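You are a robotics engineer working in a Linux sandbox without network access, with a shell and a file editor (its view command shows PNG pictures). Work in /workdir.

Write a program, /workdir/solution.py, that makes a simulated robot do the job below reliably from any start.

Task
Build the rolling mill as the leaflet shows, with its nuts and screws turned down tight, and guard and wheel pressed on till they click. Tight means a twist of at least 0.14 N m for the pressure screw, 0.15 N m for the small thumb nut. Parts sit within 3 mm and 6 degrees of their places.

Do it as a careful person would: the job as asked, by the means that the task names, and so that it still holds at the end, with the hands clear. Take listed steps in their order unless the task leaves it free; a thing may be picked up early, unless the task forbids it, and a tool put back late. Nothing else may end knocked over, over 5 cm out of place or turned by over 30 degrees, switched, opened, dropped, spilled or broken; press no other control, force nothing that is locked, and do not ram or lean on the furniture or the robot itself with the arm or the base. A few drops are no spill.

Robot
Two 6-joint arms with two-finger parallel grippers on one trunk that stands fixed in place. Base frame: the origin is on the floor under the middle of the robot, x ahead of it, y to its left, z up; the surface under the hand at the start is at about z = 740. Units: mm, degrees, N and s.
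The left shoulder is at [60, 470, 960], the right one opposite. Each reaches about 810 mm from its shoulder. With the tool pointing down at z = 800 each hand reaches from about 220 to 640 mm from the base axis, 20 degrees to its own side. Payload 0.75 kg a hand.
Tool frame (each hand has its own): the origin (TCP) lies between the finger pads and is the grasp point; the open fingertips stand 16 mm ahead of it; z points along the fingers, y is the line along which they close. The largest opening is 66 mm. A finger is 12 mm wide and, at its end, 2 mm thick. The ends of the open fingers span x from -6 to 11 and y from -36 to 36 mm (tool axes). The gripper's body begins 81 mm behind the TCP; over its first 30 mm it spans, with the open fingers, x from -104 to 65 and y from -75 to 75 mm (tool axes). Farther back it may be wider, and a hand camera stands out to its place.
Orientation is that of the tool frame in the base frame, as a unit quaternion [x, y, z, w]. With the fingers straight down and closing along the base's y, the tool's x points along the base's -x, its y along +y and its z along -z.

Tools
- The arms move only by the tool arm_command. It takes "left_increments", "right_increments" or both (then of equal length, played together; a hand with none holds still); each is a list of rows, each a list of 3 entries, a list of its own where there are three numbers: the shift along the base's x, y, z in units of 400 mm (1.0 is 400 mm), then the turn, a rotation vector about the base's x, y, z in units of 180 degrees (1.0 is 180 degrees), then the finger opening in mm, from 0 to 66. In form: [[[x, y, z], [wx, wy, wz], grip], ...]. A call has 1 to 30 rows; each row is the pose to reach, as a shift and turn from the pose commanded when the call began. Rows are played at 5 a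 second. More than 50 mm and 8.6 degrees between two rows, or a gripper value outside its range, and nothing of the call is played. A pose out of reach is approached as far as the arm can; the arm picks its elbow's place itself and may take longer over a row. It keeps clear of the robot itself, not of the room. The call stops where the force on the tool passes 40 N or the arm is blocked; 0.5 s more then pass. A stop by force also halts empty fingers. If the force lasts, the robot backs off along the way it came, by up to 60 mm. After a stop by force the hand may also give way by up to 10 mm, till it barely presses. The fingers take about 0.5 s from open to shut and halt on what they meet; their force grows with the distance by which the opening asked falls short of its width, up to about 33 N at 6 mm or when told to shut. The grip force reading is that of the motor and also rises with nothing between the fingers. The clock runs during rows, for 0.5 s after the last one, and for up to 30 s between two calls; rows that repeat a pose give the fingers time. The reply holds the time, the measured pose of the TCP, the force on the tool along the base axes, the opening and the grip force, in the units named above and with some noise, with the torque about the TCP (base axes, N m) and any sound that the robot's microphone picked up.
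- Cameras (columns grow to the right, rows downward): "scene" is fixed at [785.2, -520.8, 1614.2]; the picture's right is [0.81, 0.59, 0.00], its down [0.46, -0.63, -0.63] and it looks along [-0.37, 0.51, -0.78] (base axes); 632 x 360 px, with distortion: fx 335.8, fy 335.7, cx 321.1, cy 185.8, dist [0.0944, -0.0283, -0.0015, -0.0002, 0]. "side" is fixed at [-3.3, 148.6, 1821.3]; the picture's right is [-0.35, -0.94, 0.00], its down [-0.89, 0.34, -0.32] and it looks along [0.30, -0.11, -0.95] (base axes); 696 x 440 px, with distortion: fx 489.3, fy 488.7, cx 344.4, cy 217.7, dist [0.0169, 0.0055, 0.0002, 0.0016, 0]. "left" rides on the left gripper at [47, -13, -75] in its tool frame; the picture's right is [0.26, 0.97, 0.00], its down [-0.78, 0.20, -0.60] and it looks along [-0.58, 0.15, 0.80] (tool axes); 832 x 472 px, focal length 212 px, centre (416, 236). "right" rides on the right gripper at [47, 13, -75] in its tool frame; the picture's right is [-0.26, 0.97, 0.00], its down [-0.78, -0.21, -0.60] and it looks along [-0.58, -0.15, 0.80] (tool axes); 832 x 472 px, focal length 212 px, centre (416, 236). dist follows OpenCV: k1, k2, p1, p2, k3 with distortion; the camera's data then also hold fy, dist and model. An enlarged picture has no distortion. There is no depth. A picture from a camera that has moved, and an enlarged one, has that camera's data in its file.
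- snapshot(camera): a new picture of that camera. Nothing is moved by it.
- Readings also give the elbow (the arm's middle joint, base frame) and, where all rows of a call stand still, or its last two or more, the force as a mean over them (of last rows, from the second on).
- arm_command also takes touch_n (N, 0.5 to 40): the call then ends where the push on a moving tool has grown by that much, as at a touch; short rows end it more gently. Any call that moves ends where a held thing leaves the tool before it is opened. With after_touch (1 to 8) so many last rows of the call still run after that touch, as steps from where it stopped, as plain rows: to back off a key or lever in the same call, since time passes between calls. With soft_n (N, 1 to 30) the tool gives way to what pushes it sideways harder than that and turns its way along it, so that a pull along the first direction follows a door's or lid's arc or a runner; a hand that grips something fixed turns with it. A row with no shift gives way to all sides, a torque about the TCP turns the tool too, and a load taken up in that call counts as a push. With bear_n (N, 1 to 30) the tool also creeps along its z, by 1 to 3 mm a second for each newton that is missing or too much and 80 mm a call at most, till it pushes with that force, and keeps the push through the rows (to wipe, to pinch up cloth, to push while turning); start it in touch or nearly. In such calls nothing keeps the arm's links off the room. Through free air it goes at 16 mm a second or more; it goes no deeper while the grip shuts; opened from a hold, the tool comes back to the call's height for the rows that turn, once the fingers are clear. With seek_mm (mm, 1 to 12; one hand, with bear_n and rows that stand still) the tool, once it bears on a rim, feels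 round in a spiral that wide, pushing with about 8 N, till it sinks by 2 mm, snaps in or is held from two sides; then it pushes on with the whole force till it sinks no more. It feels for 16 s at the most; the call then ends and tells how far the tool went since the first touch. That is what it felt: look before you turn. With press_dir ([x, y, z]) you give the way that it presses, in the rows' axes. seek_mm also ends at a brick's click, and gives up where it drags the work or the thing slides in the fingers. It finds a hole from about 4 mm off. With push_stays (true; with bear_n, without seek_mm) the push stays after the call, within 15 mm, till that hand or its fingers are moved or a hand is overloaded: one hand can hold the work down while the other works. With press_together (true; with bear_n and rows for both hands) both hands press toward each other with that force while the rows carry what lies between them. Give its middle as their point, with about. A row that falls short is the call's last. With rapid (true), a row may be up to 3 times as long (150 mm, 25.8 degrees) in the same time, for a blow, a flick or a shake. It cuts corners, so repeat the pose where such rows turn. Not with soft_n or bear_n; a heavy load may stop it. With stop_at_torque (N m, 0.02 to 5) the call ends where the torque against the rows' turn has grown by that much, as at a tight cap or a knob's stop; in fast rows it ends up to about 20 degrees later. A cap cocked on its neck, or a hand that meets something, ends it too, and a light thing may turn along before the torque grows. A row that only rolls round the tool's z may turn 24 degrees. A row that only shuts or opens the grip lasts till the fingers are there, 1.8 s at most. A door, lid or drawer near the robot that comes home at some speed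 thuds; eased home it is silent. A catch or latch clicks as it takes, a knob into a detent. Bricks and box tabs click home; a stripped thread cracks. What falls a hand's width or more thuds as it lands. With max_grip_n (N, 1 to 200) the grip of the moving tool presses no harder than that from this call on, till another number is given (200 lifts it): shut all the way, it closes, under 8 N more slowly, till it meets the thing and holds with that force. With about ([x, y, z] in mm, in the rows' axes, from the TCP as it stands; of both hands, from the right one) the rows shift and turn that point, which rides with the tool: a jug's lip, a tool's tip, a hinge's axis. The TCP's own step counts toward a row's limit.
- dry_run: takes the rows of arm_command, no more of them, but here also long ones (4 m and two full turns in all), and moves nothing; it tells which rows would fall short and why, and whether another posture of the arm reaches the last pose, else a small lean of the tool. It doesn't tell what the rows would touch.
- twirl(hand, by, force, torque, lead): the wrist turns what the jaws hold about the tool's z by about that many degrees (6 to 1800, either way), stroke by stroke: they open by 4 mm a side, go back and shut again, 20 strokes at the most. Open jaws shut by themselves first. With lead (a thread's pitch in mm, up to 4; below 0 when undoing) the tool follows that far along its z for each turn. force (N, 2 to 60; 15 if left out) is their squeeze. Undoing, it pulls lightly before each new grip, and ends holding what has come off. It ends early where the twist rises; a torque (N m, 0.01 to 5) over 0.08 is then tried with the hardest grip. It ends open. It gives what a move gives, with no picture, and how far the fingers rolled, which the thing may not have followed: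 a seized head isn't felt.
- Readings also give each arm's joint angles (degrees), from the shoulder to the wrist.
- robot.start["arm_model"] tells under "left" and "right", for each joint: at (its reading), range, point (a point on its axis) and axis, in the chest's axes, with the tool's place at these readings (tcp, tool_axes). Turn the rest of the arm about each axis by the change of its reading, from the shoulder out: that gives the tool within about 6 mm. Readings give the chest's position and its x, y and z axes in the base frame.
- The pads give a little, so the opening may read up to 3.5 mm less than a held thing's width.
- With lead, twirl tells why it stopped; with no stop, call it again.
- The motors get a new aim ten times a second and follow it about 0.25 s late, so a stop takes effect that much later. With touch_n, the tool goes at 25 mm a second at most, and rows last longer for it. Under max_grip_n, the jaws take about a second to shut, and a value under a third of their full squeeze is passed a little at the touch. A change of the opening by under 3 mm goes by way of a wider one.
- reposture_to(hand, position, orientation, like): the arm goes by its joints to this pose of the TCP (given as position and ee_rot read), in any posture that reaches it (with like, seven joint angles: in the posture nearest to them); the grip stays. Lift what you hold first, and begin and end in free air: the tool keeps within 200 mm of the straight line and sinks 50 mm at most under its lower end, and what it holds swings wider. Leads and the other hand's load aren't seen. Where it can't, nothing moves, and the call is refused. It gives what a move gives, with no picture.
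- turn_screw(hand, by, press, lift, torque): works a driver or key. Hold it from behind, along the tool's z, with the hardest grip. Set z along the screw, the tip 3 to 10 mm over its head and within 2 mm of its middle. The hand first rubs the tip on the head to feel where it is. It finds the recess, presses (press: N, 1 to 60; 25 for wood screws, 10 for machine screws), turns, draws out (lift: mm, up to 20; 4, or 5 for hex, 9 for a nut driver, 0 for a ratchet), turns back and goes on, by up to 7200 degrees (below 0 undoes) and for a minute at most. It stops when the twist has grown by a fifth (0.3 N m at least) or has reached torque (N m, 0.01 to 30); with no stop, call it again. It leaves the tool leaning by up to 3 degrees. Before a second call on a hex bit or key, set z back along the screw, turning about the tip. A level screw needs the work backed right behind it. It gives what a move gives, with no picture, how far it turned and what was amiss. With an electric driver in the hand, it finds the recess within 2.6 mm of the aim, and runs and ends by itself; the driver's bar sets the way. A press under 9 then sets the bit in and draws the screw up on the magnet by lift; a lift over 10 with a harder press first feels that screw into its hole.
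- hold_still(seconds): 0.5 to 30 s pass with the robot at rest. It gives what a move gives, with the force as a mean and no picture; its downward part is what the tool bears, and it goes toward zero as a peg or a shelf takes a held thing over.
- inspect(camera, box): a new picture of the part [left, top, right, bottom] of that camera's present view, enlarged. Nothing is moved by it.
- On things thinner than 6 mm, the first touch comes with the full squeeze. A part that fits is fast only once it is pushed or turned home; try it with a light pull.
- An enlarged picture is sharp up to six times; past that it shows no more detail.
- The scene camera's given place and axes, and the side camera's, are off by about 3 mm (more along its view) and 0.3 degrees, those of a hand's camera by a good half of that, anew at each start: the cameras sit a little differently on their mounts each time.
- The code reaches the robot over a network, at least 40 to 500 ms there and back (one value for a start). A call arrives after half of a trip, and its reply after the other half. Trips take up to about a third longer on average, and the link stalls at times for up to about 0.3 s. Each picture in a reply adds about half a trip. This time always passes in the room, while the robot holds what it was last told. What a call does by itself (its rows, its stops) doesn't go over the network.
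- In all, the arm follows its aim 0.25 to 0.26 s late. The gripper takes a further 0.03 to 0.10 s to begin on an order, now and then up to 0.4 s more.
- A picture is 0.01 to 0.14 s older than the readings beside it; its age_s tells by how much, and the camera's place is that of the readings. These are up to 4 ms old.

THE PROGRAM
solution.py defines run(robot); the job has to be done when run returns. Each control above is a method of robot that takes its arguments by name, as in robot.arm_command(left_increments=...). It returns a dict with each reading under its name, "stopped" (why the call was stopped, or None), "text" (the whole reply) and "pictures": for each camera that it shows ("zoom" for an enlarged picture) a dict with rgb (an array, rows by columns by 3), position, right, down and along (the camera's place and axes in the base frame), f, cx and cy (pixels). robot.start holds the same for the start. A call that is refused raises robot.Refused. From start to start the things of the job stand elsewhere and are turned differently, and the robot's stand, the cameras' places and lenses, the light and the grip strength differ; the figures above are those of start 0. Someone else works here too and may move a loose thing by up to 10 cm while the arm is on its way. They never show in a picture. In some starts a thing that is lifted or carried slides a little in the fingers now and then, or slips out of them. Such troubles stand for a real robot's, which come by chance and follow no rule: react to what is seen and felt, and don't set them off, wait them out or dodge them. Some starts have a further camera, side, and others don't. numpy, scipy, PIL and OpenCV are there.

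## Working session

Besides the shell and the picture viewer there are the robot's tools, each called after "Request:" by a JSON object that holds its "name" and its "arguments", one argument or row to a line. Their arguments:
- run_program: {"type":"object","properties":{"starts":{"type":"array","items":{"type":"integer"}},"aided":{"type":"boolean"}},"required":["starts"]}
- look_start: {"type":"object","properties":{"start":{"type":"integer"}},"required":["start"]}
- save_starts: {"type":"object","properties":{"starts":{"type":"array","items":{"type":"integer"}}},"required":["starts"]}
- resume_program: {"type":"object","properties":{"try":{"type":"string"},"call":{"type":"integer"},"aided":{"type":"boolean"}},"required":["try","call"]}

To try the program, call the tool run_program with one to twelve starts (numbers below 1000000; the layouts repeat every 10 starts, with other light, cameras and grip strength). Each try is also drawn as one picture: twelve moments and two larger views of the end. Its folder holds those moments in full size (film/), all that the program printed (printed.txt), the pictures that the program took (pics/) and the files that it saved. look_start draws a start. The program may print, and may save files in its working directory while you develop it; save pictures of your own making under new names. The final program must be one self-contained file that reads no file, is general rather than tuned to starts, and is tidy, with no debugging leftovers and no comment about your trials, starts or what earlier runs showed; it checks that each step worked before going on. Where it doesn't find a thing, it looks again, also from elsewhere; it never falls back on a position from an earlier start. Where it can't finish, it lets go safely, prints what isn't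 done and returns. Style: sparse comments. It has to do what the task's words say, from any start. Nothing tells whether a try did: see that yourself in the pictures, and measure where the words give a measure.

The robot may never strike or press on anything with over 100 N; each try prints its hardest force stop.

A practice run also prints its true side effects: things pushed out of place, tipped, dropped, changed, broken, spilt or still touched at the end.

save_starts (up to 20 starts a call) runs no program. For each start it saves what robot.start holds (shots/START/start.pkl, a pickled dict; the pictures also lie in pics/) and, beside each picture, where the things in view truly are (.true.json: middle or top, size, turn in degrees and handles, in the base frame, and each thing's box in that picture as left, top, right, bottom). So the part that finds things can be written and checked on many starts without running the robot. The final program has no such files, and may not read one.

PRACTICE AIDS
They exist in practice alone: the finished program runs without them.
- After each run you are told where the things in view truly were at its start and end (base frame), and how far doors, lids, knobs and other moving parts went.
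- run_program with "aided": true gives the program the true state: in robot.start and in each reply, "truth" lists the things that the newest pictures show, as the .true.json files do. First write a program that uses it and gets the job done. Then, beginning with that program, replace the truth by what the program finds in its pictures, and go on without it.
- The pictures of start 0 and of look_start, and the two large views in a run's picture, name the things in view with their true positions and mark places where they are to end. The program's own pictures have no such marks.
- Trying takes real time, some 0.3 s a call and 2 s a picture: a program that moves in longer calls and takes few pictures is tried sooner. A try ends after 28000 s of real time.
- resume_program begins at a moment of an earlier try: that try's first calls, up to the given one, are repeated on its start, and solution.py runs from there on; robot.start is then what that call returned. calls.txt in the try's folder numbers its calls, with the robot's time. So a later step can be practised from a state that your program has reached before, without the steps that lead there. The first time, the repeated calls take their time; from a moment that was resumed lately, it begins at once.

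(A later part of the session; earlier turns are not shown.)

```bash
cd /workdir && wc -l src/*.py && cat src/30_arm.py
```

```text
   101 src/00_head.py
    96 src/10_shape.py
   180 src/12_models.py
    89 src/14_kinds.py
   259 src/20_vision.py
   114 src/25_finding.py
   313 src/30_arm.py
    63 src/35_terrain.py
   152 src/40_scene.py
   246 src/42_survey.py
   188 src/50_plan.py
   116 src/55_haul.py
   508 src/60_work.py
    16 src/90_run.py
    59 src/dev.py
  2500 total

# ---------------------------------------------------------------- arms

UPPER, FORE, HAND = np.hypot(60, 300), 300.0, 200.0
CRANK = np.degrees(np.arctan2(60, 300))
LOWEST = np.array([-100, -60, 18, -160, 8, -173])
HIGHEST = np.array([110, 69.5, 160, 160, 125, 173])
OPEN, SPIN = 66, 165
# The robot's own platform lies behind this x and under this z; these points of a hand must keep out of it,
# and within SIDEWAYS of the middle.
PLATFORM, SIDEWAYS = (205, 843), 670
HULL = np.concatenate([grid((-7, 11), 36, (16, 16), 99), grid(37, 57, (-50, -50), 120),
                       grid((-102, 38), 13, (-97, -97), 70), grid(20, 63, (-80, -80), 130),
                       grid(28, 28, (-200, -140), 99)])


def stiction(q):
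    """How far a soft joint's command must lie ahead of it before it moves."""
    return np.array([0.13, 0.85 + 0.47 * np.sin(np.radians(q[1] + CRANK)), 0.44, 0.12, 0.23, 0.17])


def sag(q):
    return np.array([0, 0.9 + 0.9 * np.sin(np.radians(q[1] + CRANK)), 0.35, 0, 0, 0])


def lead(q, slack):
    return slack * stiction(q) - sag(q)


def send(moves, rest=0, **options):
    """Plays the commands of one arm or of both together; False if they are cut short."""
    count = max(map(len, moves.values())) + rest
    for chunk in np.array_split(np.arange(count), -(-count // 21)):
        rows = {arm.name + '_increments': arm.rows(np.take(aims, chunk, 0, mode='clip')) for arm, aims in moves.items()}
        reply = next(iter(moves)).robot.arm_command(**rows, **options)
        for arm in moves:
            arm.read(reply)
            trace(arm, 'play', len(chunk))  # DEV
        if reply['stopped']:
            for arm in moves:
                arm.halted()
        if reply['stopped'] or 'out of reach' in reply['text']:
            for arm in moves:
                arm.adrift = True
            return False
    return True


class Arm:
    """Joint vectors are as read; poses are true ones, with the joints' offsets taken in."""

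    def __init__(self, robot, name):
        self.robot, self.name = robot, name
        self.sign = 1 if name == 'right' else -1
        self.shoulder = np.array([60, -470 * self.sign, 960.0])
        self.errors, self.clicked, self.adrift = np.zeros(12), False, False
        self.read(robot.start)
        self.given_mount = inv(self.fk(self.q)) @ camera_pose(robot.start['pictures'][name])
        self.grip, self.table_hue = OPEN, None
        self.bound_for, self.mishaps = self.pose, []
        self.slack, self.trim = np.zeros(6), np.zeros(6)
        self.want, self.aim = self.q, self.q - (0, 0.45, 0.18, 0, 0.07, 0)

    def fk(self, q):
        q = np.moveaxis(np.asarray(q), -1, 0)
        s = self.sign
        return (shift(self.shoulder) @ turn(Z, s * q[0]) @ turn(Y, q[1]) @ shift(60, 0, 300)
                @ turn(Y, q[2]) @ shift(0, 0, FORE) @ turn(Z, s * q[3]) @ turn(Y, q[4])
                @ turn(Z, s * q[5]) @ shift(0, 0, HAND))

    def wrist(self, T):
        return T[..., :3, 3] - HAND * T[..., :3, 2] - self.shoulder

    def ik(self, T):
        x, y, z = np.moveaxis(self.wrist(T), -1, 0)
        d = np.sqrt(x * x + y * y + z * z)
        bearing, lean = np.degrees([np.arctan2(y, x), np.arctan2(np.hypot(x, y), z)])
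        upper, fore = (lean + s * np.degrees(np.arccos(np.clip((a * a + d * d - b * b) / (2 * a * d), -1, 1)))
                       for s, a, b in ((-1, UPPER, FORE), (1, FORE, UPPER)))
        M = turn(Y, -fore) @ turn(Z, -bearing) @ T
        roll, bend, spin = np.degrees([np.arctan2(M[..., 1, 2], M[..., 0, 2]),
                                       np.arccos(np.clip(M[..., 2, 2], -1, 1)),
                                       np.arctan2(M[..., 2, 1], -M[..., 2, 0])])
        s = self.sign
        return np.stack([s * bearing, upper - CRANK, fore - upper + CRANK, s * roll, bend, s * spin], -1)

    def joints(self, T):
        return self.ik(T) - self.errors[:6]

    def strain(self, T, reserve=4, heavy=False):
        """What a pose costs: rising toward a stretched arm, infinite without that reserve in each joint.

        Far out, the shoulder cannot lift a heavy load.
        """
        stretch = np.maximum(norm(self.wrist(T), axis=-1) - 555, 0)
        overload = heavy * np.maximum(norm(self.wrist(T)[..., :2], axis=-1) - 490, 0)
        near = stretch < 44 - 1.5 * reserve
        q, cost = self.joints(T[near]), np.full(near.shape, np.inf)
        bent = (np.maximum(35 - q[:, 4], 0) / 15) ** 2 + (q[:, 3] / 90) ** 2 + (q[:, 5] / 150) ** 4
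        able = ((q > LOWEST + reserve) & (q < HIGHEST - reserve)).all(1)
        (x, y, z), hemmed = T[near][:, :3, 3].T, np.zeros(len(q))
        tight = able & ((x < 400) & (z < 900) | (abs(y) > 420))
        hull = apply(self.fk(q[tight]), HULL)
        out = abs(hull[..., 1]).max(1, initial=0) - SIDEWAYS
        able[tight] = ~(hull[..., ::2] < PLATFORM).all(2).any(1) & (out < 0)
        hemmed[tight] = (np.maximum(out + 70, 0) / 30) ** 2
        cost[near] = np.where(able, bent + hemmed, np.inf)
        return cost + (stretch / 22) ** 2 + (overload / 15) ** 2

    def true_poses(self, q, errors=None):
        """The tool's pose and the camera's."""
        errors = self.errors if errors is None else errors
        tool = self.fk(q + errors[:6])
        return tool, tool @ nudged(self.given_mount, errors[6:])

    @property
    def pose(self):
        return self.fk(self.q + self.errors[:6])

    @property
    def camera(self):
        return self.true_poses(self.q)[1]

    @property
    def goal(self):
        return self.fk(self.want + self.errors[:6])

    def read(self, reply):
        T = shift(reply[self.name + '_position'])
        T[:3, :3] = Rotation.from_quat(reply[self.name + '_ee_rot']).as_matrix()
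        self.q, self.gap = self.ik(T), reply[self.name + '_finger_gap']
        self.force, self.torque = np.array([reply[self.name + '_ft_force'], reply[self.name + '_torque']])
        self.reply = reply
        for sound in re.findall(r'\b(snap|click|pop)', ' '.join(re.findall('heard:.*', reply['text']))):
            self.clicked = sound != 'pop'

    def aims(self, path, degrees=8.2):
        """The commands for some joint vectors: each joint is led by its stiction the way that it moves."""
        aims = [self.aim]
        for q in path:
            self.slack = np.clip(self.slack + (q - self.want) / 0.12, -1, 1)
            self.want = np.array(q)
            aim = np.clip(self.want + self.trim + lead(q, self.slack), LOWEST, HIGHEST)
            step = step_between(self.fk(aims[-1]), self.fk(aim))
            count = int(max(norm(step[:3]) / degrees, norm(step[3:]) / 47)) + 1
            aims += list(np.linspace(aims[-1], aim, count + 1)[1:])
        return aims[1:]

    def rows(self, aims):
        steps = step_between(self.fk(self.aim), self.fk(aims))
        self.aim = aims[-1]
        return [[(s[3:] / 400).tolist(), (s[:3] / 180).tolist(), float(self.grip)] for s in steps]

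    def halted(self):
        """After a stop, the robot's command is the pose that it reads."""
        self.aim, self.want, self.trim = self.q, self.q, np.zeros(6)
        self.slack = np.clip(sag(self.q) / stiction(self.q), -1, 1)

    def play(self, path, rest=0, **options):
        return send({self: self.aims(path)}, rest, **options)

    def settle(self):
        """In free air: after a move was cut short, or with the arm well off its goal, its command is set anew."""
        miss = step_between(self.goal, self.pose)
        if self.adrift or norm(miss[:3]) > 3 or norm(miss[3:]) > 12:
            self.adrift = False
            self.aim = np.clip(self.want + lead(self.want, self.slack), LOWEST, HIGHEST)
            T = self.fk(self.aim)
            try:
                self.read(self.robot.reposture_to(
                    hand=self.name, position=T[:3, 3].tolist(), like=list(self.reply[self.name + '_joint angles']),
                    orientation=Rotation.from_matrix(T[:3, :3]).as_quat().tolist()))
            except self.robot.Refused as refusal:
                raise Trouble(f'the {self.name} arm cannot go there: {refusal}') from None
            log('  settle', miss, step_between(self.goal, self.pose), self.reply['clock'])  # DEV

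    def slopes(self, pivot):
        """How the pose, about a point of the tool, changes with each joint."""
        return step_between(self.pose, self.fk(self.q + self.errors[:6] + np.eye(6) * 0.1), pivot).T * 10

    def straight(self, A, B, pace=20.0):
        step = step_between(A, B)
        return self.joints(blend(A, B, int(max(norm(step[:3]) / 6, norm(step[3:]) / pace)) + 1))

    def line(self, T, pace=20.0, rest=0, **options):
        return self.play(self.straight(self.goal, T, pace), rest, **options)

    def sweep(self, A, B):
        """Joint vectors from A to B, with a soft start and end."""
        path = np.linspace(self.joints(A), self.joints(B), 41)
        steps = step_between(self.fk(path[:-1]), self.fk(path[1:]))
        rows = np.maximum(norm(steps[:, :3], axis=1) / 7.2, norm(steps[:, 3:], axis=1) / 38)
        rows = np.r_[0, np.cumsum(rows)]
        speeds = np.minimum(0.35 + 0.35 * np.arange(int(rows[-1]) + 3), 1)
        at = np.cumsum(np.minimum(speeds, speeds[::-1]))
        return np.transpose([np.interp(at / at[-1] * rows[-1], rows, q) for q in path.T])

    def raised(self, T, z):
        """T lifted to z, and drawn toward the shoulder as far as the reach demands."""
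        T = shift(0, 0, max(z - T[2, 3], 0)) @ T
        wrist = self.wrist(T)
        room = np.sqrt(max(max(585, min(norm(wrist), 590)) ** 2 - wrist[2] ** 2, 0))
        return shift(*unit(wrist[:2]) * min(room - norm(wrist[:2]), 0), 0) @ T

    def steer(self, way, pivot):
        """Trims, in free air, for what the soft joints fall short by; sideways with the light wrist."""
        slopes, across = self.slopes(pivot)[3:], np.eye(3) - np.outer(way, way)
        short = self.want - self.q
        self.slack[:3] = np.where(abs(short) > 0.5, np.sign(short), self.slack)[:3]
        change = short * (0.35, 0.35, 0.35, 0, 0, 0.7)
        sideways = across @ slopes[:, 3:5]
        change[3:5] = 0.7 * np.linalg.solve(sideways.T @ sideways + np.eye(2), sideways.T @ slopes @ (short - change))
        self.trim = self.trim + change

    def creep(self, T, way, pivot=PAD, stride=5.0, within=1.2):
        """Goes to T in short strides, steering before each; False where it is held up."""
        poses = blend(self.goal, T, int(norm(step_between(self.goal, T)[3:]) / stride) + 1)
        for k, pose in enumerate(poses, 1):
            for _ in range(5):
                self.steer(way, pivot)
                if not self.play([self.joints(pose)], rest=1):
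                    return False
                miss = step_between(self.pose, self.goal, pivot)[3:]
                log('    creep', step_between(self.goal, self.pose, pivot), self.force)  # DEV
                if miss @ way < 4 if k < len(poses) else miss @ way < 2.5 and norm(np.cross(miss, way)) < within:
                    break
            if miss @ way > 4:
                return False
        return True

    def home_in(self, pivot):
        """In free air: brings a tool that has drifted back onto its goal."""
        for attempt in range(4):
            miss = step_between(self.pose, self.goal, pivot)[3:]
            if norm(miss[:2]) < 2 and abs(miss[2]) < 2:
                break
            log('    home', miss)  # DEV
            short = (self.want - self.q)[:3]
            self.slack[:3] = np.sign(short) * (abs(short) > 0.12)
            if attempt:
                self.steer(Z, pivot)
            self.play([self.want], rest=1)

    def aside(self, offsets, pivot):
        """The bends of the wrist that shift a point of the tool by those offsets, as far as they can."""
        bends = np.zeros((len(offsets), 6))
        slopes = self.slopes(pivot)[3:, 3:5]
        bends[:, 3:5] = offsets @ slopes @ np.linalg.inv(slopes.T @ slopes + 0.3 * np.eye(2))
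        return bends

    def wiggle(self, way, pivot):
        """Circles a point of the tool across way, wider and wider, and comes back to the middle."""
        across = unit(np.cross(way, self.goal[:3, 1] + self.goal[:3, 0] / 2))
        offsets = apply(turn(way, np.arange(15) * 60), across) * np.r_[np.linspace(1, 3, 14), 0][:, None]
        self.play(self.want + self.aside(offsets, pivot), rest=1)

    def press(self, way, reach):
        """Bears on, harder step by step, till something clicks."""
        for _ in range(0, reach, 2):
            if self.clicked or not self.line(shift(2 * way) @ self.goal, 2.1, rest=1):
                break
            log('    press', step_between(self.goal, self.pose), self.force, self.gap)  # DEV
        return self.clicked

    def relax(self):
        """Takes the strain off the joints where they stand."""
        self.want, self.slack, self.trim = self.q, np.zeros(6), np.zeros(6)
        self.play([self.q], rest=1)

    def roll(self, spin, T, pivot, pace=24.0, **options):
        """Turns the last joint to that angle, clockwise from behind, with the pivot kept where T has it."""
        path = np.tile(self.joints(T), (int(abs(self.sign * spin - self.want[5]) / pace) + 1, 1))
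        path[:, 5] = np.linspace(self.want[5], self.sign * spin, len(path) + 1)[1:]
        path += self.aside(apply(T, pivot) - apply(self.fk(path + self.errors[:6]), pivot), (0, 0, pivot[2]))
        self.want, self.slack = np.r_[path[0, :3], self.want[3:]], self.slack * (0, 0, 0, 1, 1, 1)
        return send({self: self.aims(path, 25.2)}, rapid=True, **options)

    def jaws(self, opening):
        self.grip = float(np.clip(opening, 0, OPEN))
        send({self: [self.aim]})

    def snapshot(self):
        return View(self.robot.snapshot(camera=self.name)['pictures'][self.name], self)

    def zoom(self, pixels):
        """An enlarged picture of what the given pixels of the whole view span."""
        low, high = np.clip(pixels.min(0), 0, (832, 472)), np.clip(pixels.max(0), 0, (832, 472))
        size = np.array([832, 472]) * np.clip(((high - low) / (832, 472)).max(), 1 / 6, 0.9)
        corner = np.clip((low + high - size) / 2, 0, (832, 472) - size)
        box = [int(v) for v in (*corner, *(corner + size))]
        return View(self.robot.inspect(camera=self.name, box=box)['pictures']['zoom'], self)

    def pixels(self, points):
        local = apply(inv(self.camera), points)
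        return np.array([416, 236]) + 212 * local[:, :2] / np.maximum(local[:, 2:], 5)

    def sees(self, points):
        tool, camera = self.true_poses(self.q)
        hidden = finger_shape(round(self.gap)).hides(apply(inv(tool), points), apply(inv(tool), camera[:3, 3]))
        return ~hidden & (abs(self.pixels(points) - (416, 236)) < (410, 230)).all(1)

    def close_up(self, shape, T, margin=4.0):
        corners = apply(T, shape.corners)
        pixels = self.pixels(corners)
        slack = margin * 212 / norm(corners.mean(0) - self.camera[:3, 3]) + 2
        return self.zoom(np.r_[pixels - slack, pixels + slack])

    def viewpoints(self, point, distance):
        """Tool poses that have the point in the open part of the camera's view."""
        attitudes = (turn(Z, np.arange(0, 360, 20))[:, None, None] @ turn(Y, [1, 12, 24, 36, 48])[:, None]
                     @ DOWN @ turn(Z, np.arange(0, 360, 30))).reshape(-1, 4, 4)
        return shift(point) @ attitudes @ shift(-self.given_mount[:3, 3] - distance * unit((-0.08, 0, 1)))
```

```bash
cd /workdir && sed -n 1,420p src/60_work.py
```

```text
# ---------------------------------------------------------------- handling

class Load:
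    """A part in a hand; hold is its pose in the tool's axes."""

    def __init__(self, arm, part, hold, width):
        self.arm, self.part, self.hold, self.width = arm, part, hold, width
        self.kind, self.shape, self.origin = part.kind, part.kind.shape, part.pose

    @property
    def pose(self):
        return self.arm.pose @ self.hold

    @property
    def held(self):
        return -5 < self.arm.gap - self.width < 2.5

    def check(self):
        if not self.held:
            raise Trouble(f'the {self.kind.name} is not in the fingers')

    def measure(self, others):
        """Finds how the part really sits between the pads; False if it has slid or swung there."""
        self.check()
        kind, shape, view = self.kind, self.shape, self.arm.close_up(self.shape, self.pose, 9)
        axes, self.part.pose = np.kron(np.eye(2), view.tool[:3, :3]), view.tool @ self.hold
        prior = axes @ np.diag(np.array([0.7, 4, 0.7, 3, 1, 2.5]) ** -2) @ axes.T
        fit = Fit(shape, self.part.pose, [view], 4, others, prior)
        if kind is WHEEL or fit.score < 0.88 * kind.clearest or norm(step_between(self.part.pose, fit.pose)[:3]) > 3:
            slips = itertools.product((0, 9, -9, 20, -20), ((0, 0), (0, 6), (0, 11), (0, -5), (6, 2), (-6, 2)))
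            starts = [shift(x, 0, z) @ about(PAD + 8 * Z, turn(Y, slant)) @ self.hold for slant, (x, z) in slips]
            fits = [fit] + [Fit(shape, view.tool @ hold, [view], 5, others, prior) for hold in starts]
            mask, in_sight = colours(view)[kind.colour], 0.8 * max(fit.seen, 0.1)
            fit = max(fits, key=lambda f: likeness(kind, f, view, mask, others, in_sight) + 0.02 * (f is fits[0]))
        fit, self.part.lead = righted(kind, fit, view, others, self.part.belief(fit.pose))
        log('  held', self.kind.name, fit.score, fit.seen, step_between(self.hold, inv(view.tool) @ fit.pose, self.shape.centre), self.arm.gap)  # DEV
        show(view, [(self.shape, fit.pose)], others)  # DEV
        slip = step_between(self.hold, inv(view.tool) @ fit.pose, shape.centre)
        self.hold, self.part.pose = inv(view.tool) @ fit.pose, fit.pose
        return norm(slip[:3]) < 7 and norm(slip[3:]) < 5


# How far to the sides of the aim a part is tried in turn: along the camera's view, and across it.
RETRIES = (0, 0), (0, 0), (1.2, 0), (-1.2, 0), (0, 1), (0, -1), (2.2, 0)


class Fitter:
    def __init__(self, robot):
        self.robot, self.scene = robot, Scene(robot)
        self.planner, self.load = Planner(self.scene), None
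        self.fitted, self.clicked, self.hauls = {}, False, 0
        self.redone, self.turns = collections.Counter(), collections.Counter()
        _F.append(self)  # DEV

    def standoff(self, arm, tool, terrain, distance=45):
        """A pose behind the given one from which the open hand can look at the work."""
        for rise in range(0, 100, 10):
            T = arm.raised(tool @ shift(0, 0, -distance), tool[2, 3] - distance * tool[2, 2] + rise)
            if terrain.room(T, hand_points(OPEN), 10) > 8:
                break
        return T

    def approach(self, arm, part, onward):
        """Looks at a part from behind the grasp that suits both how it lies and the onward costs."""
        scene, kind, seen_from = self.scene, part.kind, None
        for attempt in range(6):
            terrain, pose = scene.terrain([part]), scene.bedded(part)
            choices = [pickings(arm, kind, pose, terrain)]
            if seen_from is not None:
                choices.append(pickings(arm, kind, pose, terrain, near=seen_from))
            costs = np.array([holds.cost + kind.grasps[2] + onward - (2 + attempt) * k for k, holds in enumerate(choices)])
            stay, k = np.unravel_index(costs.argmin(), costs.shape)
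            if costs[stay, k] == np.inf:
                break
            holds = choices[stay]
            tool = part.pose @ inv(pose) @ holds.tool[k]
            if stay:
                log('pick', arm.name, kind.name, part.middle, 'cost', holds.cost[k], kind.grasps[2][k], onward[k], 'tilt', angle(tool[:3, 2], -Z), 'open', holds.opening[k], kind.grasps[1][k], 'askew', holds.askew, 'lead', part.lead)  # DEV
                return tool, kind.grasps[1][k], holds.opening[k], holds.askew
            scene.travel(arm, self.standoff(arm, tool, scene.terrain()), opening=OPEN, rest=3)
            if not scene.examine(arm, part):
                scene.lose(part)
                raise Trouble(f'the {kind.name} is not where it was')
            scene.review(arm, part)
            seen_from = tool if attempt or scene.make_sure(arm, part) else None
        raise Trouble(f'there is no grasp for the {kind.name}')

    def pick(self, arm, part, onward):
        tool, width, opening, askew = self.approach(arm, part, onward)
        way, arm.grip = tool[:3, 2], opening
        depth = 16 - apply(inv(tool) @ part.pose, part.kind.shape.corners)[:, 2].min()
        before = shift(-way * (min(depth, 22) + 12)) @ tool
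        arm.line(before, 10, rest=2)
        if not arm.creep(tool, way, PAD + 10 * Z, 7):
            arm.line(before, 8, rest=1)
            raise Trouble(f'the hand met something by the {part.kind.name}')
        hold = inv(arm.pose) @ about(apply(tool, PAD), turn(Z, askew)) @ part.pose
        load = Load(arm, part, shift(0, -(inv(arm.pose) @ tool)[1, 3], 0) @ hold, width)
        arm.jaws(0)
        log('  gap', arm.gap, arm.force)  # DEV
        if not load.held:
            self.let_go(arm, max(opening, arm.gap + 6))
            raise Trouble(f'the fingers have missed the {part.kind.name}')
        self.load = load
        arm.line(shift(part.way_out + 15 * part.kind.heavy * Z) @ arm.goal, 8, rest=1)
        load.check()
        part.way_out = 40 * Z
        return load

    def let_go(self, arm, opening, back=35, way=None):
        arm.jaws(opening)
        self.load = None
        arm.line(shift(-back * (arm.goal[:3, 2] if way is None else way)) @ arm.goal, 9, rest=2)

    def set_down(self, load, pose):
        arm, part, scene = load.arm, load.part, self.scene
        terrain = scene.terrain([part])
        for height in (22, 14):
            holds = Holds(arm, load.kind, pose, terrain, load=load)
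            if holds.cost[0] == np.inf:
                raise Trouble(f'the {load.kind.name} cannot be put down as it is held')
            if height > 20:
                scene.travel(arm, shift(0, 0, height) @ holds.tool[0], load, terrain, rest=3)
                load.measure(scene.things([part], boards=False))
        arm.line(shift(0, 0, height) @ holds.tool[0], 8, rest=1)
        if arm.creep(shift(0, 0, 3) @ holds.tool[0], -Z, load.hold[:3, 3], 6):
            arm.line(shift(0, 0, -6) @ arm.goal, 3, rest=1)
        log('set down', load.kind.name, step_between(holds.tool[0], arm.pose), arm.force)  # DEV
        if arm.pose[2, 3] > holds.tool[0, 2, 3] + 7:
            raise Trouble(f'something is in the way of putting the {load.kind.name} down')
        load.check()
        part.pose = load.pose
        self.let_go(arm, holds.opening[0])
        arm.jaws(OPEN)
        if not scene.examine(arm, part, 8):
            scene.lose(part)
            scene.track()

    def hover(self, load, seat):
        """Carries a part to just short of its seat; the seat's twin that it takes, and how it is let go."""
        arm, scene = load.arm, self.scene
        terrain = scene.terrain([load.part])
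        for _ in range(3):
            holds = self.planner.at_seat(arm, seat, terrain, load=load)
            if holds.cost[0] == np.inf:
                break
            T = scene.frame @ seat.short(seat.travel + 18) @ holds.twin[0] @ inv(load.hold)
            scene.travel(arm, T, load, terrain, rest=3)
            if load.measure(scene.things([load.part], boards=False)):
                return holds.twin[0], holds.opening[0], holds.early[0]
        raise Trouble(f'the {load.kind.name} cannot be fitted as it is held')

    def aim(self, load, seat, twin):
        """Measures part and frame in one camera; the tool's pose with the part seated, and the way in."""
        load.part.pose = load.pose
        mouth = apply(seat.short(seat.entry - 5), load.shape.centre * (1, 1, 0) + grid(28, 40, 12, 99))
        frame = self.scene.sight_frame(load.arm, mouth)
        return frame @ seat.pose @ twin @ inv(load.hold), frame[:3, :3] @ seat.way

    def engage(self, load, seat, tool, way, depth, miss):
        """Brings the part to its seat's mouth, beside the aim by miss, and in by depth; False if it lands on the rim."""
        arm, foot = load.arm, load.hold[:3, 3]
        side = unit(np.cross(way, apply(tool, foot) - apply(tool, arm.given_mount[:3, 3])))
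        offset = miss[0] * np.cross(side, way) + miss[1] * side
        if seat.kind is GUARD:
            offset = 1.5 * (offset - self.scene.frame[:3, 0])

        def inside():
            log('  engage', seat.kind.name, miss, 'in', seat.entry - (tool - arm.pose)[:3, 3] @ way, 'of', depth, step_between(tool, arm.pose, foot)[3:] @ np.c_[np.cross(side, way), side], arm.force)  # DEV
            return seat.entry - (tool - arm.pose)[:3, 3] @ way > depth - 3

        if arm.creep(shift(offset - way * (seat.entry + 2.5)) @ tool, way, foot, within=0.7):
            arm.line(shift(way * (depth + 4)) @ arm.goal, 3, rest=1)
            if not inside():
                arm.wiggle(way, foot)
        return inside()

    def insert(self, load, seat):
        """Puts a part into its seat, or onto its thread, and lets go of it."""
        arm, part, kind = load.arm, load.part, seat.kind
        others, firm = self.scene.things([part], boards=False), False
        for miss in RETRIES:
            if not firm:
                twin, opening, early = self.hover(load, seat)
            arm.clicked, rest, firm = False, early + seat.thread, True
            tool, way = self.aim(load, seat, twin)
            if self.engage(load, seat, tool, way, min(9, seat.entry - rest), miss) and (firm := load.measure(others)):
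                break
            left = (tool - arm.pose)[:3, 3] @ way
            arm.line(shift(-way * (max(left, seat.entry) + 14)) @ tool, 6, rest=3)
            arm.settle()
            firm &= load.measure(others)
        else:
            raise Trouble(f'the {kind.name} does not go in')
        arm.line(shift(way * (2 * (not early) - rest)) @ tool, 6, rest=2)
        if kind in SNAPPING:
            arm.press(way, 16 if kind is GUARD else 4)
            arm.relax()
        short = step_between(load.pose, tool @ load.hold)[3:] @ way
        log('  in', kind.name, 'early', early, 'short', short, step_between(tool, arm.pose, load.hold[:3, 3]), arm.force, arm.clicked)  # DEV
        if load.held and (short > rest + 7 or kind is GUARD and not arm.clicked):
            arm.line(shift(-way * (seat.travel + 12)) @ tool, 6)
            raise Trouble(f'the {kind.name} does not go home')
        back = np.clip(seat.travel + 20, 45, 80) - 20 * bool(seat.thread)
        self.let_go(arm, opening, back, None if kind is WHEEL else way)
        part.seat, part.quality, self.fitted[seat], self.clicked = seat.pose @ twin, 2, part, arm.clicked
        part.pose = self.scene.frame @ part.seat
        arm.jaws(OPEN)
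        if kind is GUARD and not arm.clicked:
            self.unseat(seat)

    def sight_seated(self, arm, seat):
        """The frame's pose in this hand's camera, and the fit of the part in a seat, slid along its way in."""
        scene, part, shape = self.scene, self.fitted[seat], seat.kind.shape
        frame = scene.sight_frame(arm, apply(part.seat, shape.centre + grid(30, 40, 20, 99)))
        others = [(FRAME, frame)] + [(p.kind.shape, frame @ p.seat) for p in self.fitted.values() if p is not part]
        view = arm.close_up(shape, frame @ shift(-6 * seat.way) @ part.seat, 14)
        loose = abs(seat.way) + X * (seat.kind in (LONG, SHORT))
        axes = np.kron(np.eye(2), frame[:3, :3])
        prior = axes @ np.diag(np.r_[0.3, 0.3, 0.3, 8 * (1 - loose)]) @ axes.T
        fits = [Fit(shape, frame @ shift(-rise * seat.way) @ part.seat, [view], 3.5, others, prior)
                for rise in np.arange(0, min(seat.entry, 20) + 5, 4)]
        fit = max(fits, key=lambda fit: fit.score * (fit.seen > 0.2))
        show(view, [(shape, fit.pose)], others)  # DEV
        log('gauge', seat.kind.name, np.array([f.score for f in fits]), fit.seen, step_between(part.seat, inv(frame) @ fit.pose, shape.centre), 'ray', angle(fit.pose[:3, 3] - view.pose[:3, 3], -Z))  # DEV
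        return frame, fit

    def gauge(self, seat, most):
        """The frame's pose, and how far the part of a seat stands proud; it is loose again if by more than most."""
        scene, part, arm, centre = self.scene, self.fitted[seat], self.scene.busy, seat.kind.shape.centre
        middle, way = apply(scene.frame @ part.seat, centre), scene.frame[:3, :3] @ seat.way
        rays, best = [way], 0
        for attempt in range(4):
            if attempt and not scene.look(arm, middle, 135 + seat.kind.shape.radius, unlike=rays):
                break
            rays.append(middle - arm.camera[:3, 3])
            if not attempt and (angle(rays[-1], way) < 12 or not arm.sees(middle[None]).all()):
                continue
            frame, fit = self.sight_seated(arm, seat)
            height = -step_between(part.seat, inv(frame) @ fit.pose, centre)[3:] @ seat.way
            clear = fit.score * (fit.seen > 0.2) / seat.kind.clearest
            if clear > 0.8 - 0.03 * attempt - 0.06 * self.redone[seat] and -5 < height < most:
                return frame, height
            if clear > best:
                best, part.pose = clear, fit.pose
        self.unseat(seat)

    def unseat(self, seat):
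        log('UNSEAT', seat.kind.name)  # DEV
        part = self.fitted.pop(seat)
        self.redone[seat] += 1
        self.turns[seat] = 0
        part.seat, part.quality, part.lead = None, 0.6, 0.0
        part.way_out = -self.scene.frame[:3, :3] @ seat.way * (seat.travel + 15)
        raise Trouble(f'the {seat.kind.name} is not in its place')

    def wind_down(self, seat):
        """Turns a nut or screw on its thread with the wrist, grip after grip, till it is tight."""
        scene, part, width = self.scene, self.fitted[seat], seat.kind.pinches[0][1]
        grips, opening = wind_grips(seat.kind), width + 12
        above = scene.frame @ seat.short(seat.entry + 20) @ grips
        arm = min(scene.arms, key=lambda arm: arm.strain(above, 0).min() + (arm is not scene.busy))
        k = abs(arm.joints(above)[:, 5] - arm.want[5]).argmin()
        scene.travel(arm, above[k], opening=opening + 10, rest=3)
        frame, height = self.gauge(seat, seat.entry - 1.5)
        if norm(arm.goal - above[k]) > 1:
            scene.travel(arm, above[k], opening=opening + 10, rest=3)
        tool, snug, arm.grip = frame @ seat.pose @ grips[k], False, opening
        def say(what): log('  ', what, arm.reply['clock'], 'q7', arm.q[5], 'gap', arm.gap, 'F', arm.force, 'T', arm.torque[2], 'off', step_between(tool, arm.pose, AXLE)[3:], 'lag', (arm.want - arm.q)[5])  # DEV
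        arm.creep(shift(0, 0, height) @ tool, -Z, AXLE, 9, 2)
        for stroke in range(int(height) + 6):
            arm.roll(-SPIN, shift(0, 0, height) @ tool, AXLE)
            arm.home_in(AXLE)
            arm.jaws(0)
            if not Load(arm, part, None, width).held:
                break
            if snug and self.tighten(arm, shift(0, 0, height) @ tool):
                self.let_go(arm, opening, 35)
                arm.jaws(OPEN)
                return self.confirm_down(seat)
            height = max(min(height, seat.thread + 1) - seat.thread / 6.5, 0)
            snug = not arm.roll(SPIN, shift(0, 0, height - 5 * (stroke == 0)) @ tool, AXLE, stop_at_torque=0.11)
            self.turns[seat] += (arm.sign * arm.q[5] + SPIN) / 360
            say(f'stroke {height:.1f} turns {self.turns[seat]:.1f}')  # DEV
            arm.jaws(opening)
            arm.settle()
        self.let_go(arm, opening, 40)
        raise Trouble(f'the {seat.kind.name} does not get tight')

    def tighten(self, arm, T):
        """Turns on slowly; True once the twist has been well over that asked for, the wrist's friction aside."""
        twists = [0.0] * 3
        for spin in range(7, 200, 7):
            arm.roll(spin - SPIN, T, AXLE, 3, rest=2)
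            twists.append(-arm.torque @ T[:3, 2])
            tight = sorted(twists)[-2] > 0.3 or sorted(twists)[-4] > (0.235 if spin < 180 else 0.2)
            if tight or spin > 70 and max(twists[-5:]) < 0.15:
                break
        log('   twists', np.array(twists[3:]))  # DEV
        return tight

    def confirm_down(self, seat):
        """The threads take about six turns: a part that has stopped after fewer must be seen to be down."""
        if self.turns[seat] < 5 and self.gauge(seat, seat.entry)[1] > 4:
            raise Trouble(f'the {seat.kind.name} has jammed on its way down')

    def press_wheel(self, seat):
        """Presses on the hub with both fingertips."""
        scene = self.scene
        terrain, pushes = scene.terrain([p for p in scene.parts if p.kind in (WHEEL, LONG)]), seat.pose @ HUB_PUSHES
        tools, out = scene.frame @ pushes, shift(scene.frame[:3, 0] * 30)
        steep = np.where(terrain.room(tools, hand_points(HUB_GAP), 6) > 5, 5 * tools[:, 2, 2], np.inf)
        costs = [arm.strain(tools) + arm.strain(out @ tools) + steep
                 + (np.maximum(norm(arm.wrist(tools), axis=1) - 480, 0) / 40) ** 2 for arm in scene.arms]
        side, k = np.unravel_index(np.argmin(costs), (2, len(tools)))
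        log('press wheel', side, k, np.min(costs, 1), tools[k][:3, 2])  # DEV
        if costs[side][k] == np.inf:
            raise Trouble('no hand gets at the hub of the wheel')
        arm = scene.arms[side]
        for _ in range(2):
            scene.travel(arm, out @ tools[k], opening=HUB_GAP, rest=3)
            frame = scene.sight_frame(arm, grid((40, 95), 45, (20, 110), 99))
            tool, way, arm.clicked = frame @ pushes[k], frame[:3, :3] @ seat.way, False
            arm.creep(shift(-way * 10) @ tool, way, (0, 0, 16))
            arm.line(tool, 3, rest=1)
            arm.press(way, 20)
            log('  pressed', step_between(tool, arm.pose), arm.force, arm.clicked)  # DEV
            arm.line(out @ tool, 8, rest=2)
            if arm.clicked:
                return
            arm.jaws(OPEN)
            self.gauge(seat, seat.entry)
        self.unseat(seat)

    def fetch(self, seat):
        """Brings a part for the seat into a hand that can fit it."""
        scene, planner = self.scene, self.planner
        for _ in range(6):
            if all(part.seat is not None for part in scene.parts if part.kind is seat.kind):
                scene.seek([seat.kind])
            scene.weed()
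            loose = [part for part in scene.parts if part.kind is seat.kind and part.seat is None]
            if not loose:
                raise Trouble(f'a {seat.kind.name} was not found')
            loose = [part for part in loose if norm(part.way_out - 40 * Z)] or loose
            cost, arm, end, part = min(((*planner.route(part, seat), part) for part in loose), key=first)
            if cost == np.inf:
                for part in loose:
                    self.make_room(part)
                break
            terrain = scene.terrain([part])
            log('route', seat.kind.name, cost, arm.name, 'seat' if end is seat else end[:3, 3], arm.reply['clock'])  # DEV
            if end is seat:
                return self.pick(arm, part, planner.at_seat(arm, seat, terrain).cost)
            self.set_down(self.pick(arm, part, Holds(arm, part.kind, end, terrain).cost), end)
        raise Trouble(f'there is no way to bring a {seat.kind.name} to its place')

    def make_room(self, part):
        """Takes a closer look at a part that no hand gets at, and moves a neighbour that is in the way."""
        scene = self.scene

        def effort(*but):
            terrain = scene.terrain([part, *but])
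            return min(pickings(arm, part.kind, scene.bedded(part), terrain).cost.min() for arm in scene.arms)

        arm = min(scene.arms, key=lambda arm: norm(part.middle - arm.shoulder))
        if part not in scene.parts or not scene.look(arm, part.middle, 150 + part.kind.shape.radius):
            return
        if not scene.examine(arm, part):
            return scene.lose(part)
        scene.review(arm, part)
        for other in [p for p in scene.parts if p is not part and p.seat is None and p.kind.steady]:
            if norm(other.middle - part.middle) < 130 and effort(other) < effort() - 3:
                return self.clear_away(other, np.r_[part.middle[:2], TABLE] + grid(50, 50, (0, 0), 25))

    def clear_away(self, part, keep_clear, frame=None):
        seat = next(seat for seat in SEATS if seat.kind is part.kind and seat not in self.fitted)
        cost, arm, end = self.planner.route(part, seat, keep_clear, frame)
        if cost == np.inf:
            raise Trouble(f'the {part.kind.name} cannot be moved out of the way')
        self.set_down(self.pick(arm, part, Holds(arm, part.kind, end, self.scene.terrain([part])).cost), end)

    def recover(self):
        """Gets the hand clear and empty after some trouble, and finds what has gone astray."""
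        scene, load, arm = self.scene, self.load, self.scene.busy
        if load and not load.held:
            load.part.pose, self.load = load.pose, None
            scene.lose(load.part)
        if arm:
            arm.mishaps.append(arm.bound_for)
            for _ in range(2):
                if arm.line(arm.raised(arm.goal, min(arm.goal[2, 3] + 40, TABLE + 260)), 10, rest=3):
                    break
            arm.settle()
        if scene.unsure:
            free = [arm for arm in scene.arms if not self.load or arm is not self.load.arm]
            scene.find_frame(max(free, key=lambda arm: arm is scene.busy), [scene.frame[:2, 3], *FRAME_SPOTS])
        if self.load:
            self.put_aside(self.load)
        scene.track()

    def put_aside(self, load):
        """Sets a part down as it rests best, or back where it was, or else as it happens to be held."""
        kind, terrain, planner = load.kind, self.scene.terrain([load.part]), self.planner
        origin = [load.origin] * bool(norm((load.origin - self.scene.frame)[:2, 3]) > 110)
        anyhow = [(placed(DOWN @ load.hold, 0), 360)]
        for stops in (planner.stops(kind, terrain) + origin, planner.stops(kind, terrain, depth=4),
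                      planner.stops(kind, terrain, rests=anyhow)):
            costs = [Holds(load.arm, kind, T, terrain, load=load).cost[0] + norm((T - load.pose)[:3, 3]) / 100
                     - 9 * (T is load.origin and kind in (LONG, SHORT)) for T in stops]
            if min(costs, default=np.inf) < np.inf:
                return self.set_down(load, stops[np.argmin(costs)])
        raise Trouble(f'there is no place to put the {kind.name} down')

    def persist(self, step, *details):
        """Does a step, anew each time that it goes wrong."""
        for attempt in range(8):
            try:
```

```bash
cd /workdir && sed -n 420,520p src/60_work.py && cat src/90_run.py && cat mains/m7.py && cat src/dev.py
```

```text
            try:
                if attempt:
                    self.recover()
                step(*details)
            except (Trouble, self.robot.Refused, np.linalg.LinAlgError) as trouble:
                log('TROUBLE', trouble)  # DEV
                last = trouble
            else:
                for arm in self.scene.arms:
                    arm.mishaps.clear()
                return
        raise Trouble(last)

    def fit(self, seat):
        if seat not in self.fitted:
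            self.insert(self.fetch(seat), seat)
        if seat.thread:
            self.wind_down(seat)
        elif seat.kind not in SNAPPING:
            self.gauge(seat, 5)
        elif not self.clicked:
            self.press_wheel(seat)

    def bring_frame_near(self):
        self.scene.weed()
        while self.hauls < 4 and (haul := self.planner.haul(5 + 9 * self.hauls)):
            swept = np.r_[haul.swept, apply(haul.end, FRAME_RIM * 1.3)]
            for part in haul.in_way:
                self.clear_away(part, swept[swept[:, 2] < TABLE + 2 * part.kind.shape.radius + 15], haul.end)
            self.haul(haul)
            self.hauls += 1

    def haul(self, haul):
        """Both hands take a post and slide the frame along the table: it is too heavy for one."""
        scene, holds = self.scene, {}
        try:
            for arm, grip in sorted(zip(scene.arms, haul.grips), key=lambda hand: hand[0] is not scene.busy):
                scene.busy = arm
                scene.travel(arm, self.standoff(arm, scene.frame @ grip, scene.terrain()), opening=OPEN, rest=3)
                tool, arm.grip = scene.sight_frame(arm, grip[:3, 3] + grid(45, 45, 40, 99)) @ grip, 44
                holds[arm] = inv(tool) @ scene.frame
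                arm.line(tool @ shift(0, 0, -38), 10, rest=2)
                if not arm.creep(tool, tool[:3, 2], stride=11, within=2):
                    raise Trouble('the hand met something by the frame')
                arm.jaws(0)
                log('  gap', arm.gap, arm.force)  # DEV
            self.slide(holds, haul.end)
        finally:
            for arm in holds:
                arm.relax()
            for arm in holds:
                self.let_go(arm, 44, 45)
            last = scene.busy
            scene.park(next((arm for arm in holds if arm is not last), None))
            scene.busy = last
        last.jaws(OPEN)
        scene.refind_frame(last)

    def slide(self, holds, end):
        """Moves the gripped frame till the hands, which trail their commands, have it at end."""
        scene, frame = self.scene, self.scene.frame
        for _ in range(4):
            count = int(norm(step_between(frame, end) / [2.5, 2.5, 2.5, 4, 4, 4]))
            if not count:
                break
            moves = blend(frame, end, count + 1) @ inv(frame)
            paths = {arm: arm.joints(moves @ arm.goal) for arm in holds}
            send({arm: arm.aims(path) for arm, path in paths.items()})
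            frame = levelled(sum(arm.pose @ hold for arm, hold in holds.items()) / 2)
            log('   haul', step_between(end, frame), *[(step_between(arm.goal, arm.pose), arm.force, arm.gap) for arm in holds])  # DEV
            if min(arm.gap for arm in holds) < 12:
                break
        scene.frames.append(frame)

    def get_bearings(self):
        """Finds the frame, works out from it how each arm truly stands, and surveys the table."""
        scene = self.scene
        for arm in scene.arms:
            scene.park(arm)
        for arm in scene.arms:
            scene.find_frame(arm, [T[:2, 3] for T in scene.frames[-1:]] + list(FRAME_SPOTS), moved=not scene.frames)
            scene.calibrate(arm)
        scene.survey()

    def leave(self):
        """Ends with the hands empty and clear of the work."""
        if self.load:
            self.persist(self.recover)
        self.persist(lambda: self.scene.park(self.scene.busy))


def run(robot):
    fitter, left = Fitter(robot), list(SEATS)
    try:
        fitter.persist(fitter.get_bearings)
        with contextlib.suppress(Trouble):
            fitter.persist(fitter.bring_frame_near)
        while left:
            fitter.persist(fitter.fit, left[0])
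            del left[0]
        print('The rolling mill is built.')
    except Trouble as trouble:
        print(f'Stopped: {trouble}. Not done:', ', '.join(seat.kind.name for seat in left))
    with contextlib.suppress(Trouble):
        fitter.leave()


def run(robot):
    f=Fitter(Counting(robot)); sc=f.scene
    def go():
        f.persist(f.get_bearings); log('missing',[k.name for k in sc.missing()],[(p.kind.name[:5],p.middle.round().tolist(),round(float(p.quality),2),round(float(min(p.lead,999)))) for p in sc.parts])
        save_state(f,'surveyed')
        try: f.persist(f.bring_frame_near)
        except Trouble as t: log('FAILED haul',t)
        save_state(f,'hauled'); fails=0
        for i,seat in enumerate(SEATS):
            try: f.persist(f.fit,seat); log('DONE',i,seat.kind.name,max(a.reply['clock'] for a in sc.arms))
            except Trouble as t:
                log('FAILED',i,seat.kind.name,t); print('FAILED',i,t); fails+=1; save_state(f,f'failed{i}')
                if fails>1 or i<6: break
                f.recover()
        f.leave(); print('END',len(f.fitted),fails)
    guarded(go)
import pickle, time
np.set_printoptions(linewidth=200, suppress=True, precision=2)
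_LOG, TRACE, _F = [], [], []
def log(*a):
    if not _LOG: _LOG.append(open('log.txt', 'w'))
    print(*[f'{x:.2f}' if isinstance(x, (float, np.floating)) else re.sub(r'\s+', ' ', str(x)) for x in a], file=_LOG[0], flush=True)
def trace(arm, what, n):
    TRACE.append((arm.name, arm.reply['clock'], n, arm.q.copy(), arm.aim.copy(), arm.want.copy(), arm.slack.copy(), arm.force, arm.gap))
    if 'out of reach' in arm.reply['text']: log('SHORT', arm.name, arm.reply['clock'], arm.reply['text'].split('out of reach')[1][:200])
    for line in arm.reply['text'].split('\n'):
        if re.search('^heard', line, re.I): log('SOUND', arm.reply['clock'], line[:200])
    if arm.reply['stopped']: log('STOP', arm.name, arm.reply['clock'], arm.reply['stopped'], arm.force)
def keep(name, thing):
    pickle.dump(thing, open(name + '.pkl', 'wb'))

_SHOWN = [0]
def show(view, things, others=()):
    im = ((view.rgb[:, :, ::-1] / 255.) ** .75 * 255).astype('u1').copy()
    for (sh, T), colour in zip(things, ((0, 255, 0), (255, 0, 255), (0, 255, 255)) * 9):
        for x, y in view.edges(sh, T, [o for o in others if o[1] is not T])[1]: cv2.circle(im, (int(x * 16), int(y * 16)), 13, colour, -1, cv2.LINE_AA, 4)
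    _SHOWN[0] += 1; cv2.imwrite(f'o{_SHOWN[0]:03d}.jpg', im, [1, 88]); log(f'    [o{_SHOWN[0]:03d}]')

def save_state(f, name):
    sc = f.scene
    keep(name, dict(arms=[{k: v for k, v in a.__dict__.items() if k not in ('robot', 'reply')} for a in sc.arms], frames=sc.frames, sightings=sc.sightings,
                    parts=[(KINDS.index(p.kind), p.pose, p.quality, p.seat, p.spread) for p in sc.parts], leads=[p.lead for p in sc.parts], boards=[(BOARDS.index(s), T) for s, T in sc.boards],
                    ncalls=getattr(f.robot, 'ncalls', 0), backdrop=sc.backdrop, inland=sc.inland, busy=sc.busy and sc.arms.index(sc.busy), decoys=sc.decoys,
                    fitted=[(SEATS.index(s), sc.parts.index(p)) for s, p in f.fitted.items() if p in sc.parts]))
    log('SAVED', name, 'clock', max(a.reply['clock'] for a in sc.arms), 'call', getattr(f.robot, 'ncalls', None))
def load_state(robot, path):
    import types
    s = pickle.load(open(path, 'rb')); real = robot.start; robot.ncalls = s.get('ncalls', 0)
    f = Fitter(types.SimpleNamespace(start=pickle.load(open('/workdir/shots/0/start.pkl', 'rb')))); sc = f.scene; f.robot = sc.robot = robot
    for a, d in zip(sc.arms, s['arms']):
        a.__dict__.update(d); a.robot = robot; a.adrift = True
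        if real and 'clock' in real: a.reply = real
    sc.frames, sc.sightings, sc.backdrop, sc.inland = s['frames'], s['sightings'], s['backdrop'], s['inland']
    sc.boards = [(BOARDS[k], T) for k, T in s['boards']]; sc.busy = None if s['busy'] is None else sc.arms[s['busy']]
    sc.decoys = s.get('decoys', [])
    for k, T, q, seat, spread in s['parts']:
        p = Part(KINDS[k], T, q, types.SimpleNamespace(pose=shift(400, 0, 1050))); p.seat, p.spread = seat, spread; p.quality = 2 if seat is not None else q; sc.parts.append(p)
    for p, lead in zip(sc.parts, s.get('leads', [])): p.lead = lead
    f.fitted = {SEATS[i]: sc.parts[j] for i, j in s.get('fitted', [])}
    return f
class Counting:
    """counts the calls, so that a saved state names the call to resume from"""
    def __init__(self, robot): self._r, self.ncalls, self.start, self.Refused = robot, 0, robot.start, robot.Refused
    def __getattr__(self, name):
        def call(**k):
            self.ncalls += 1
            return getattr(self._r, name)(**k)
        return call
def guarded(fn):
    import traceback
    try: fn()
    except Exception:
        log('EXC', ' | '.join(l.strip() for l in traceback.format_exc().splitlines()[-7:] if '^^' not in l and '~~' not in l)); print(traceback.format_exc()[-200:])
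    keep('trace', TRACE)
    for f in _F: save_state(f, 'end')
```

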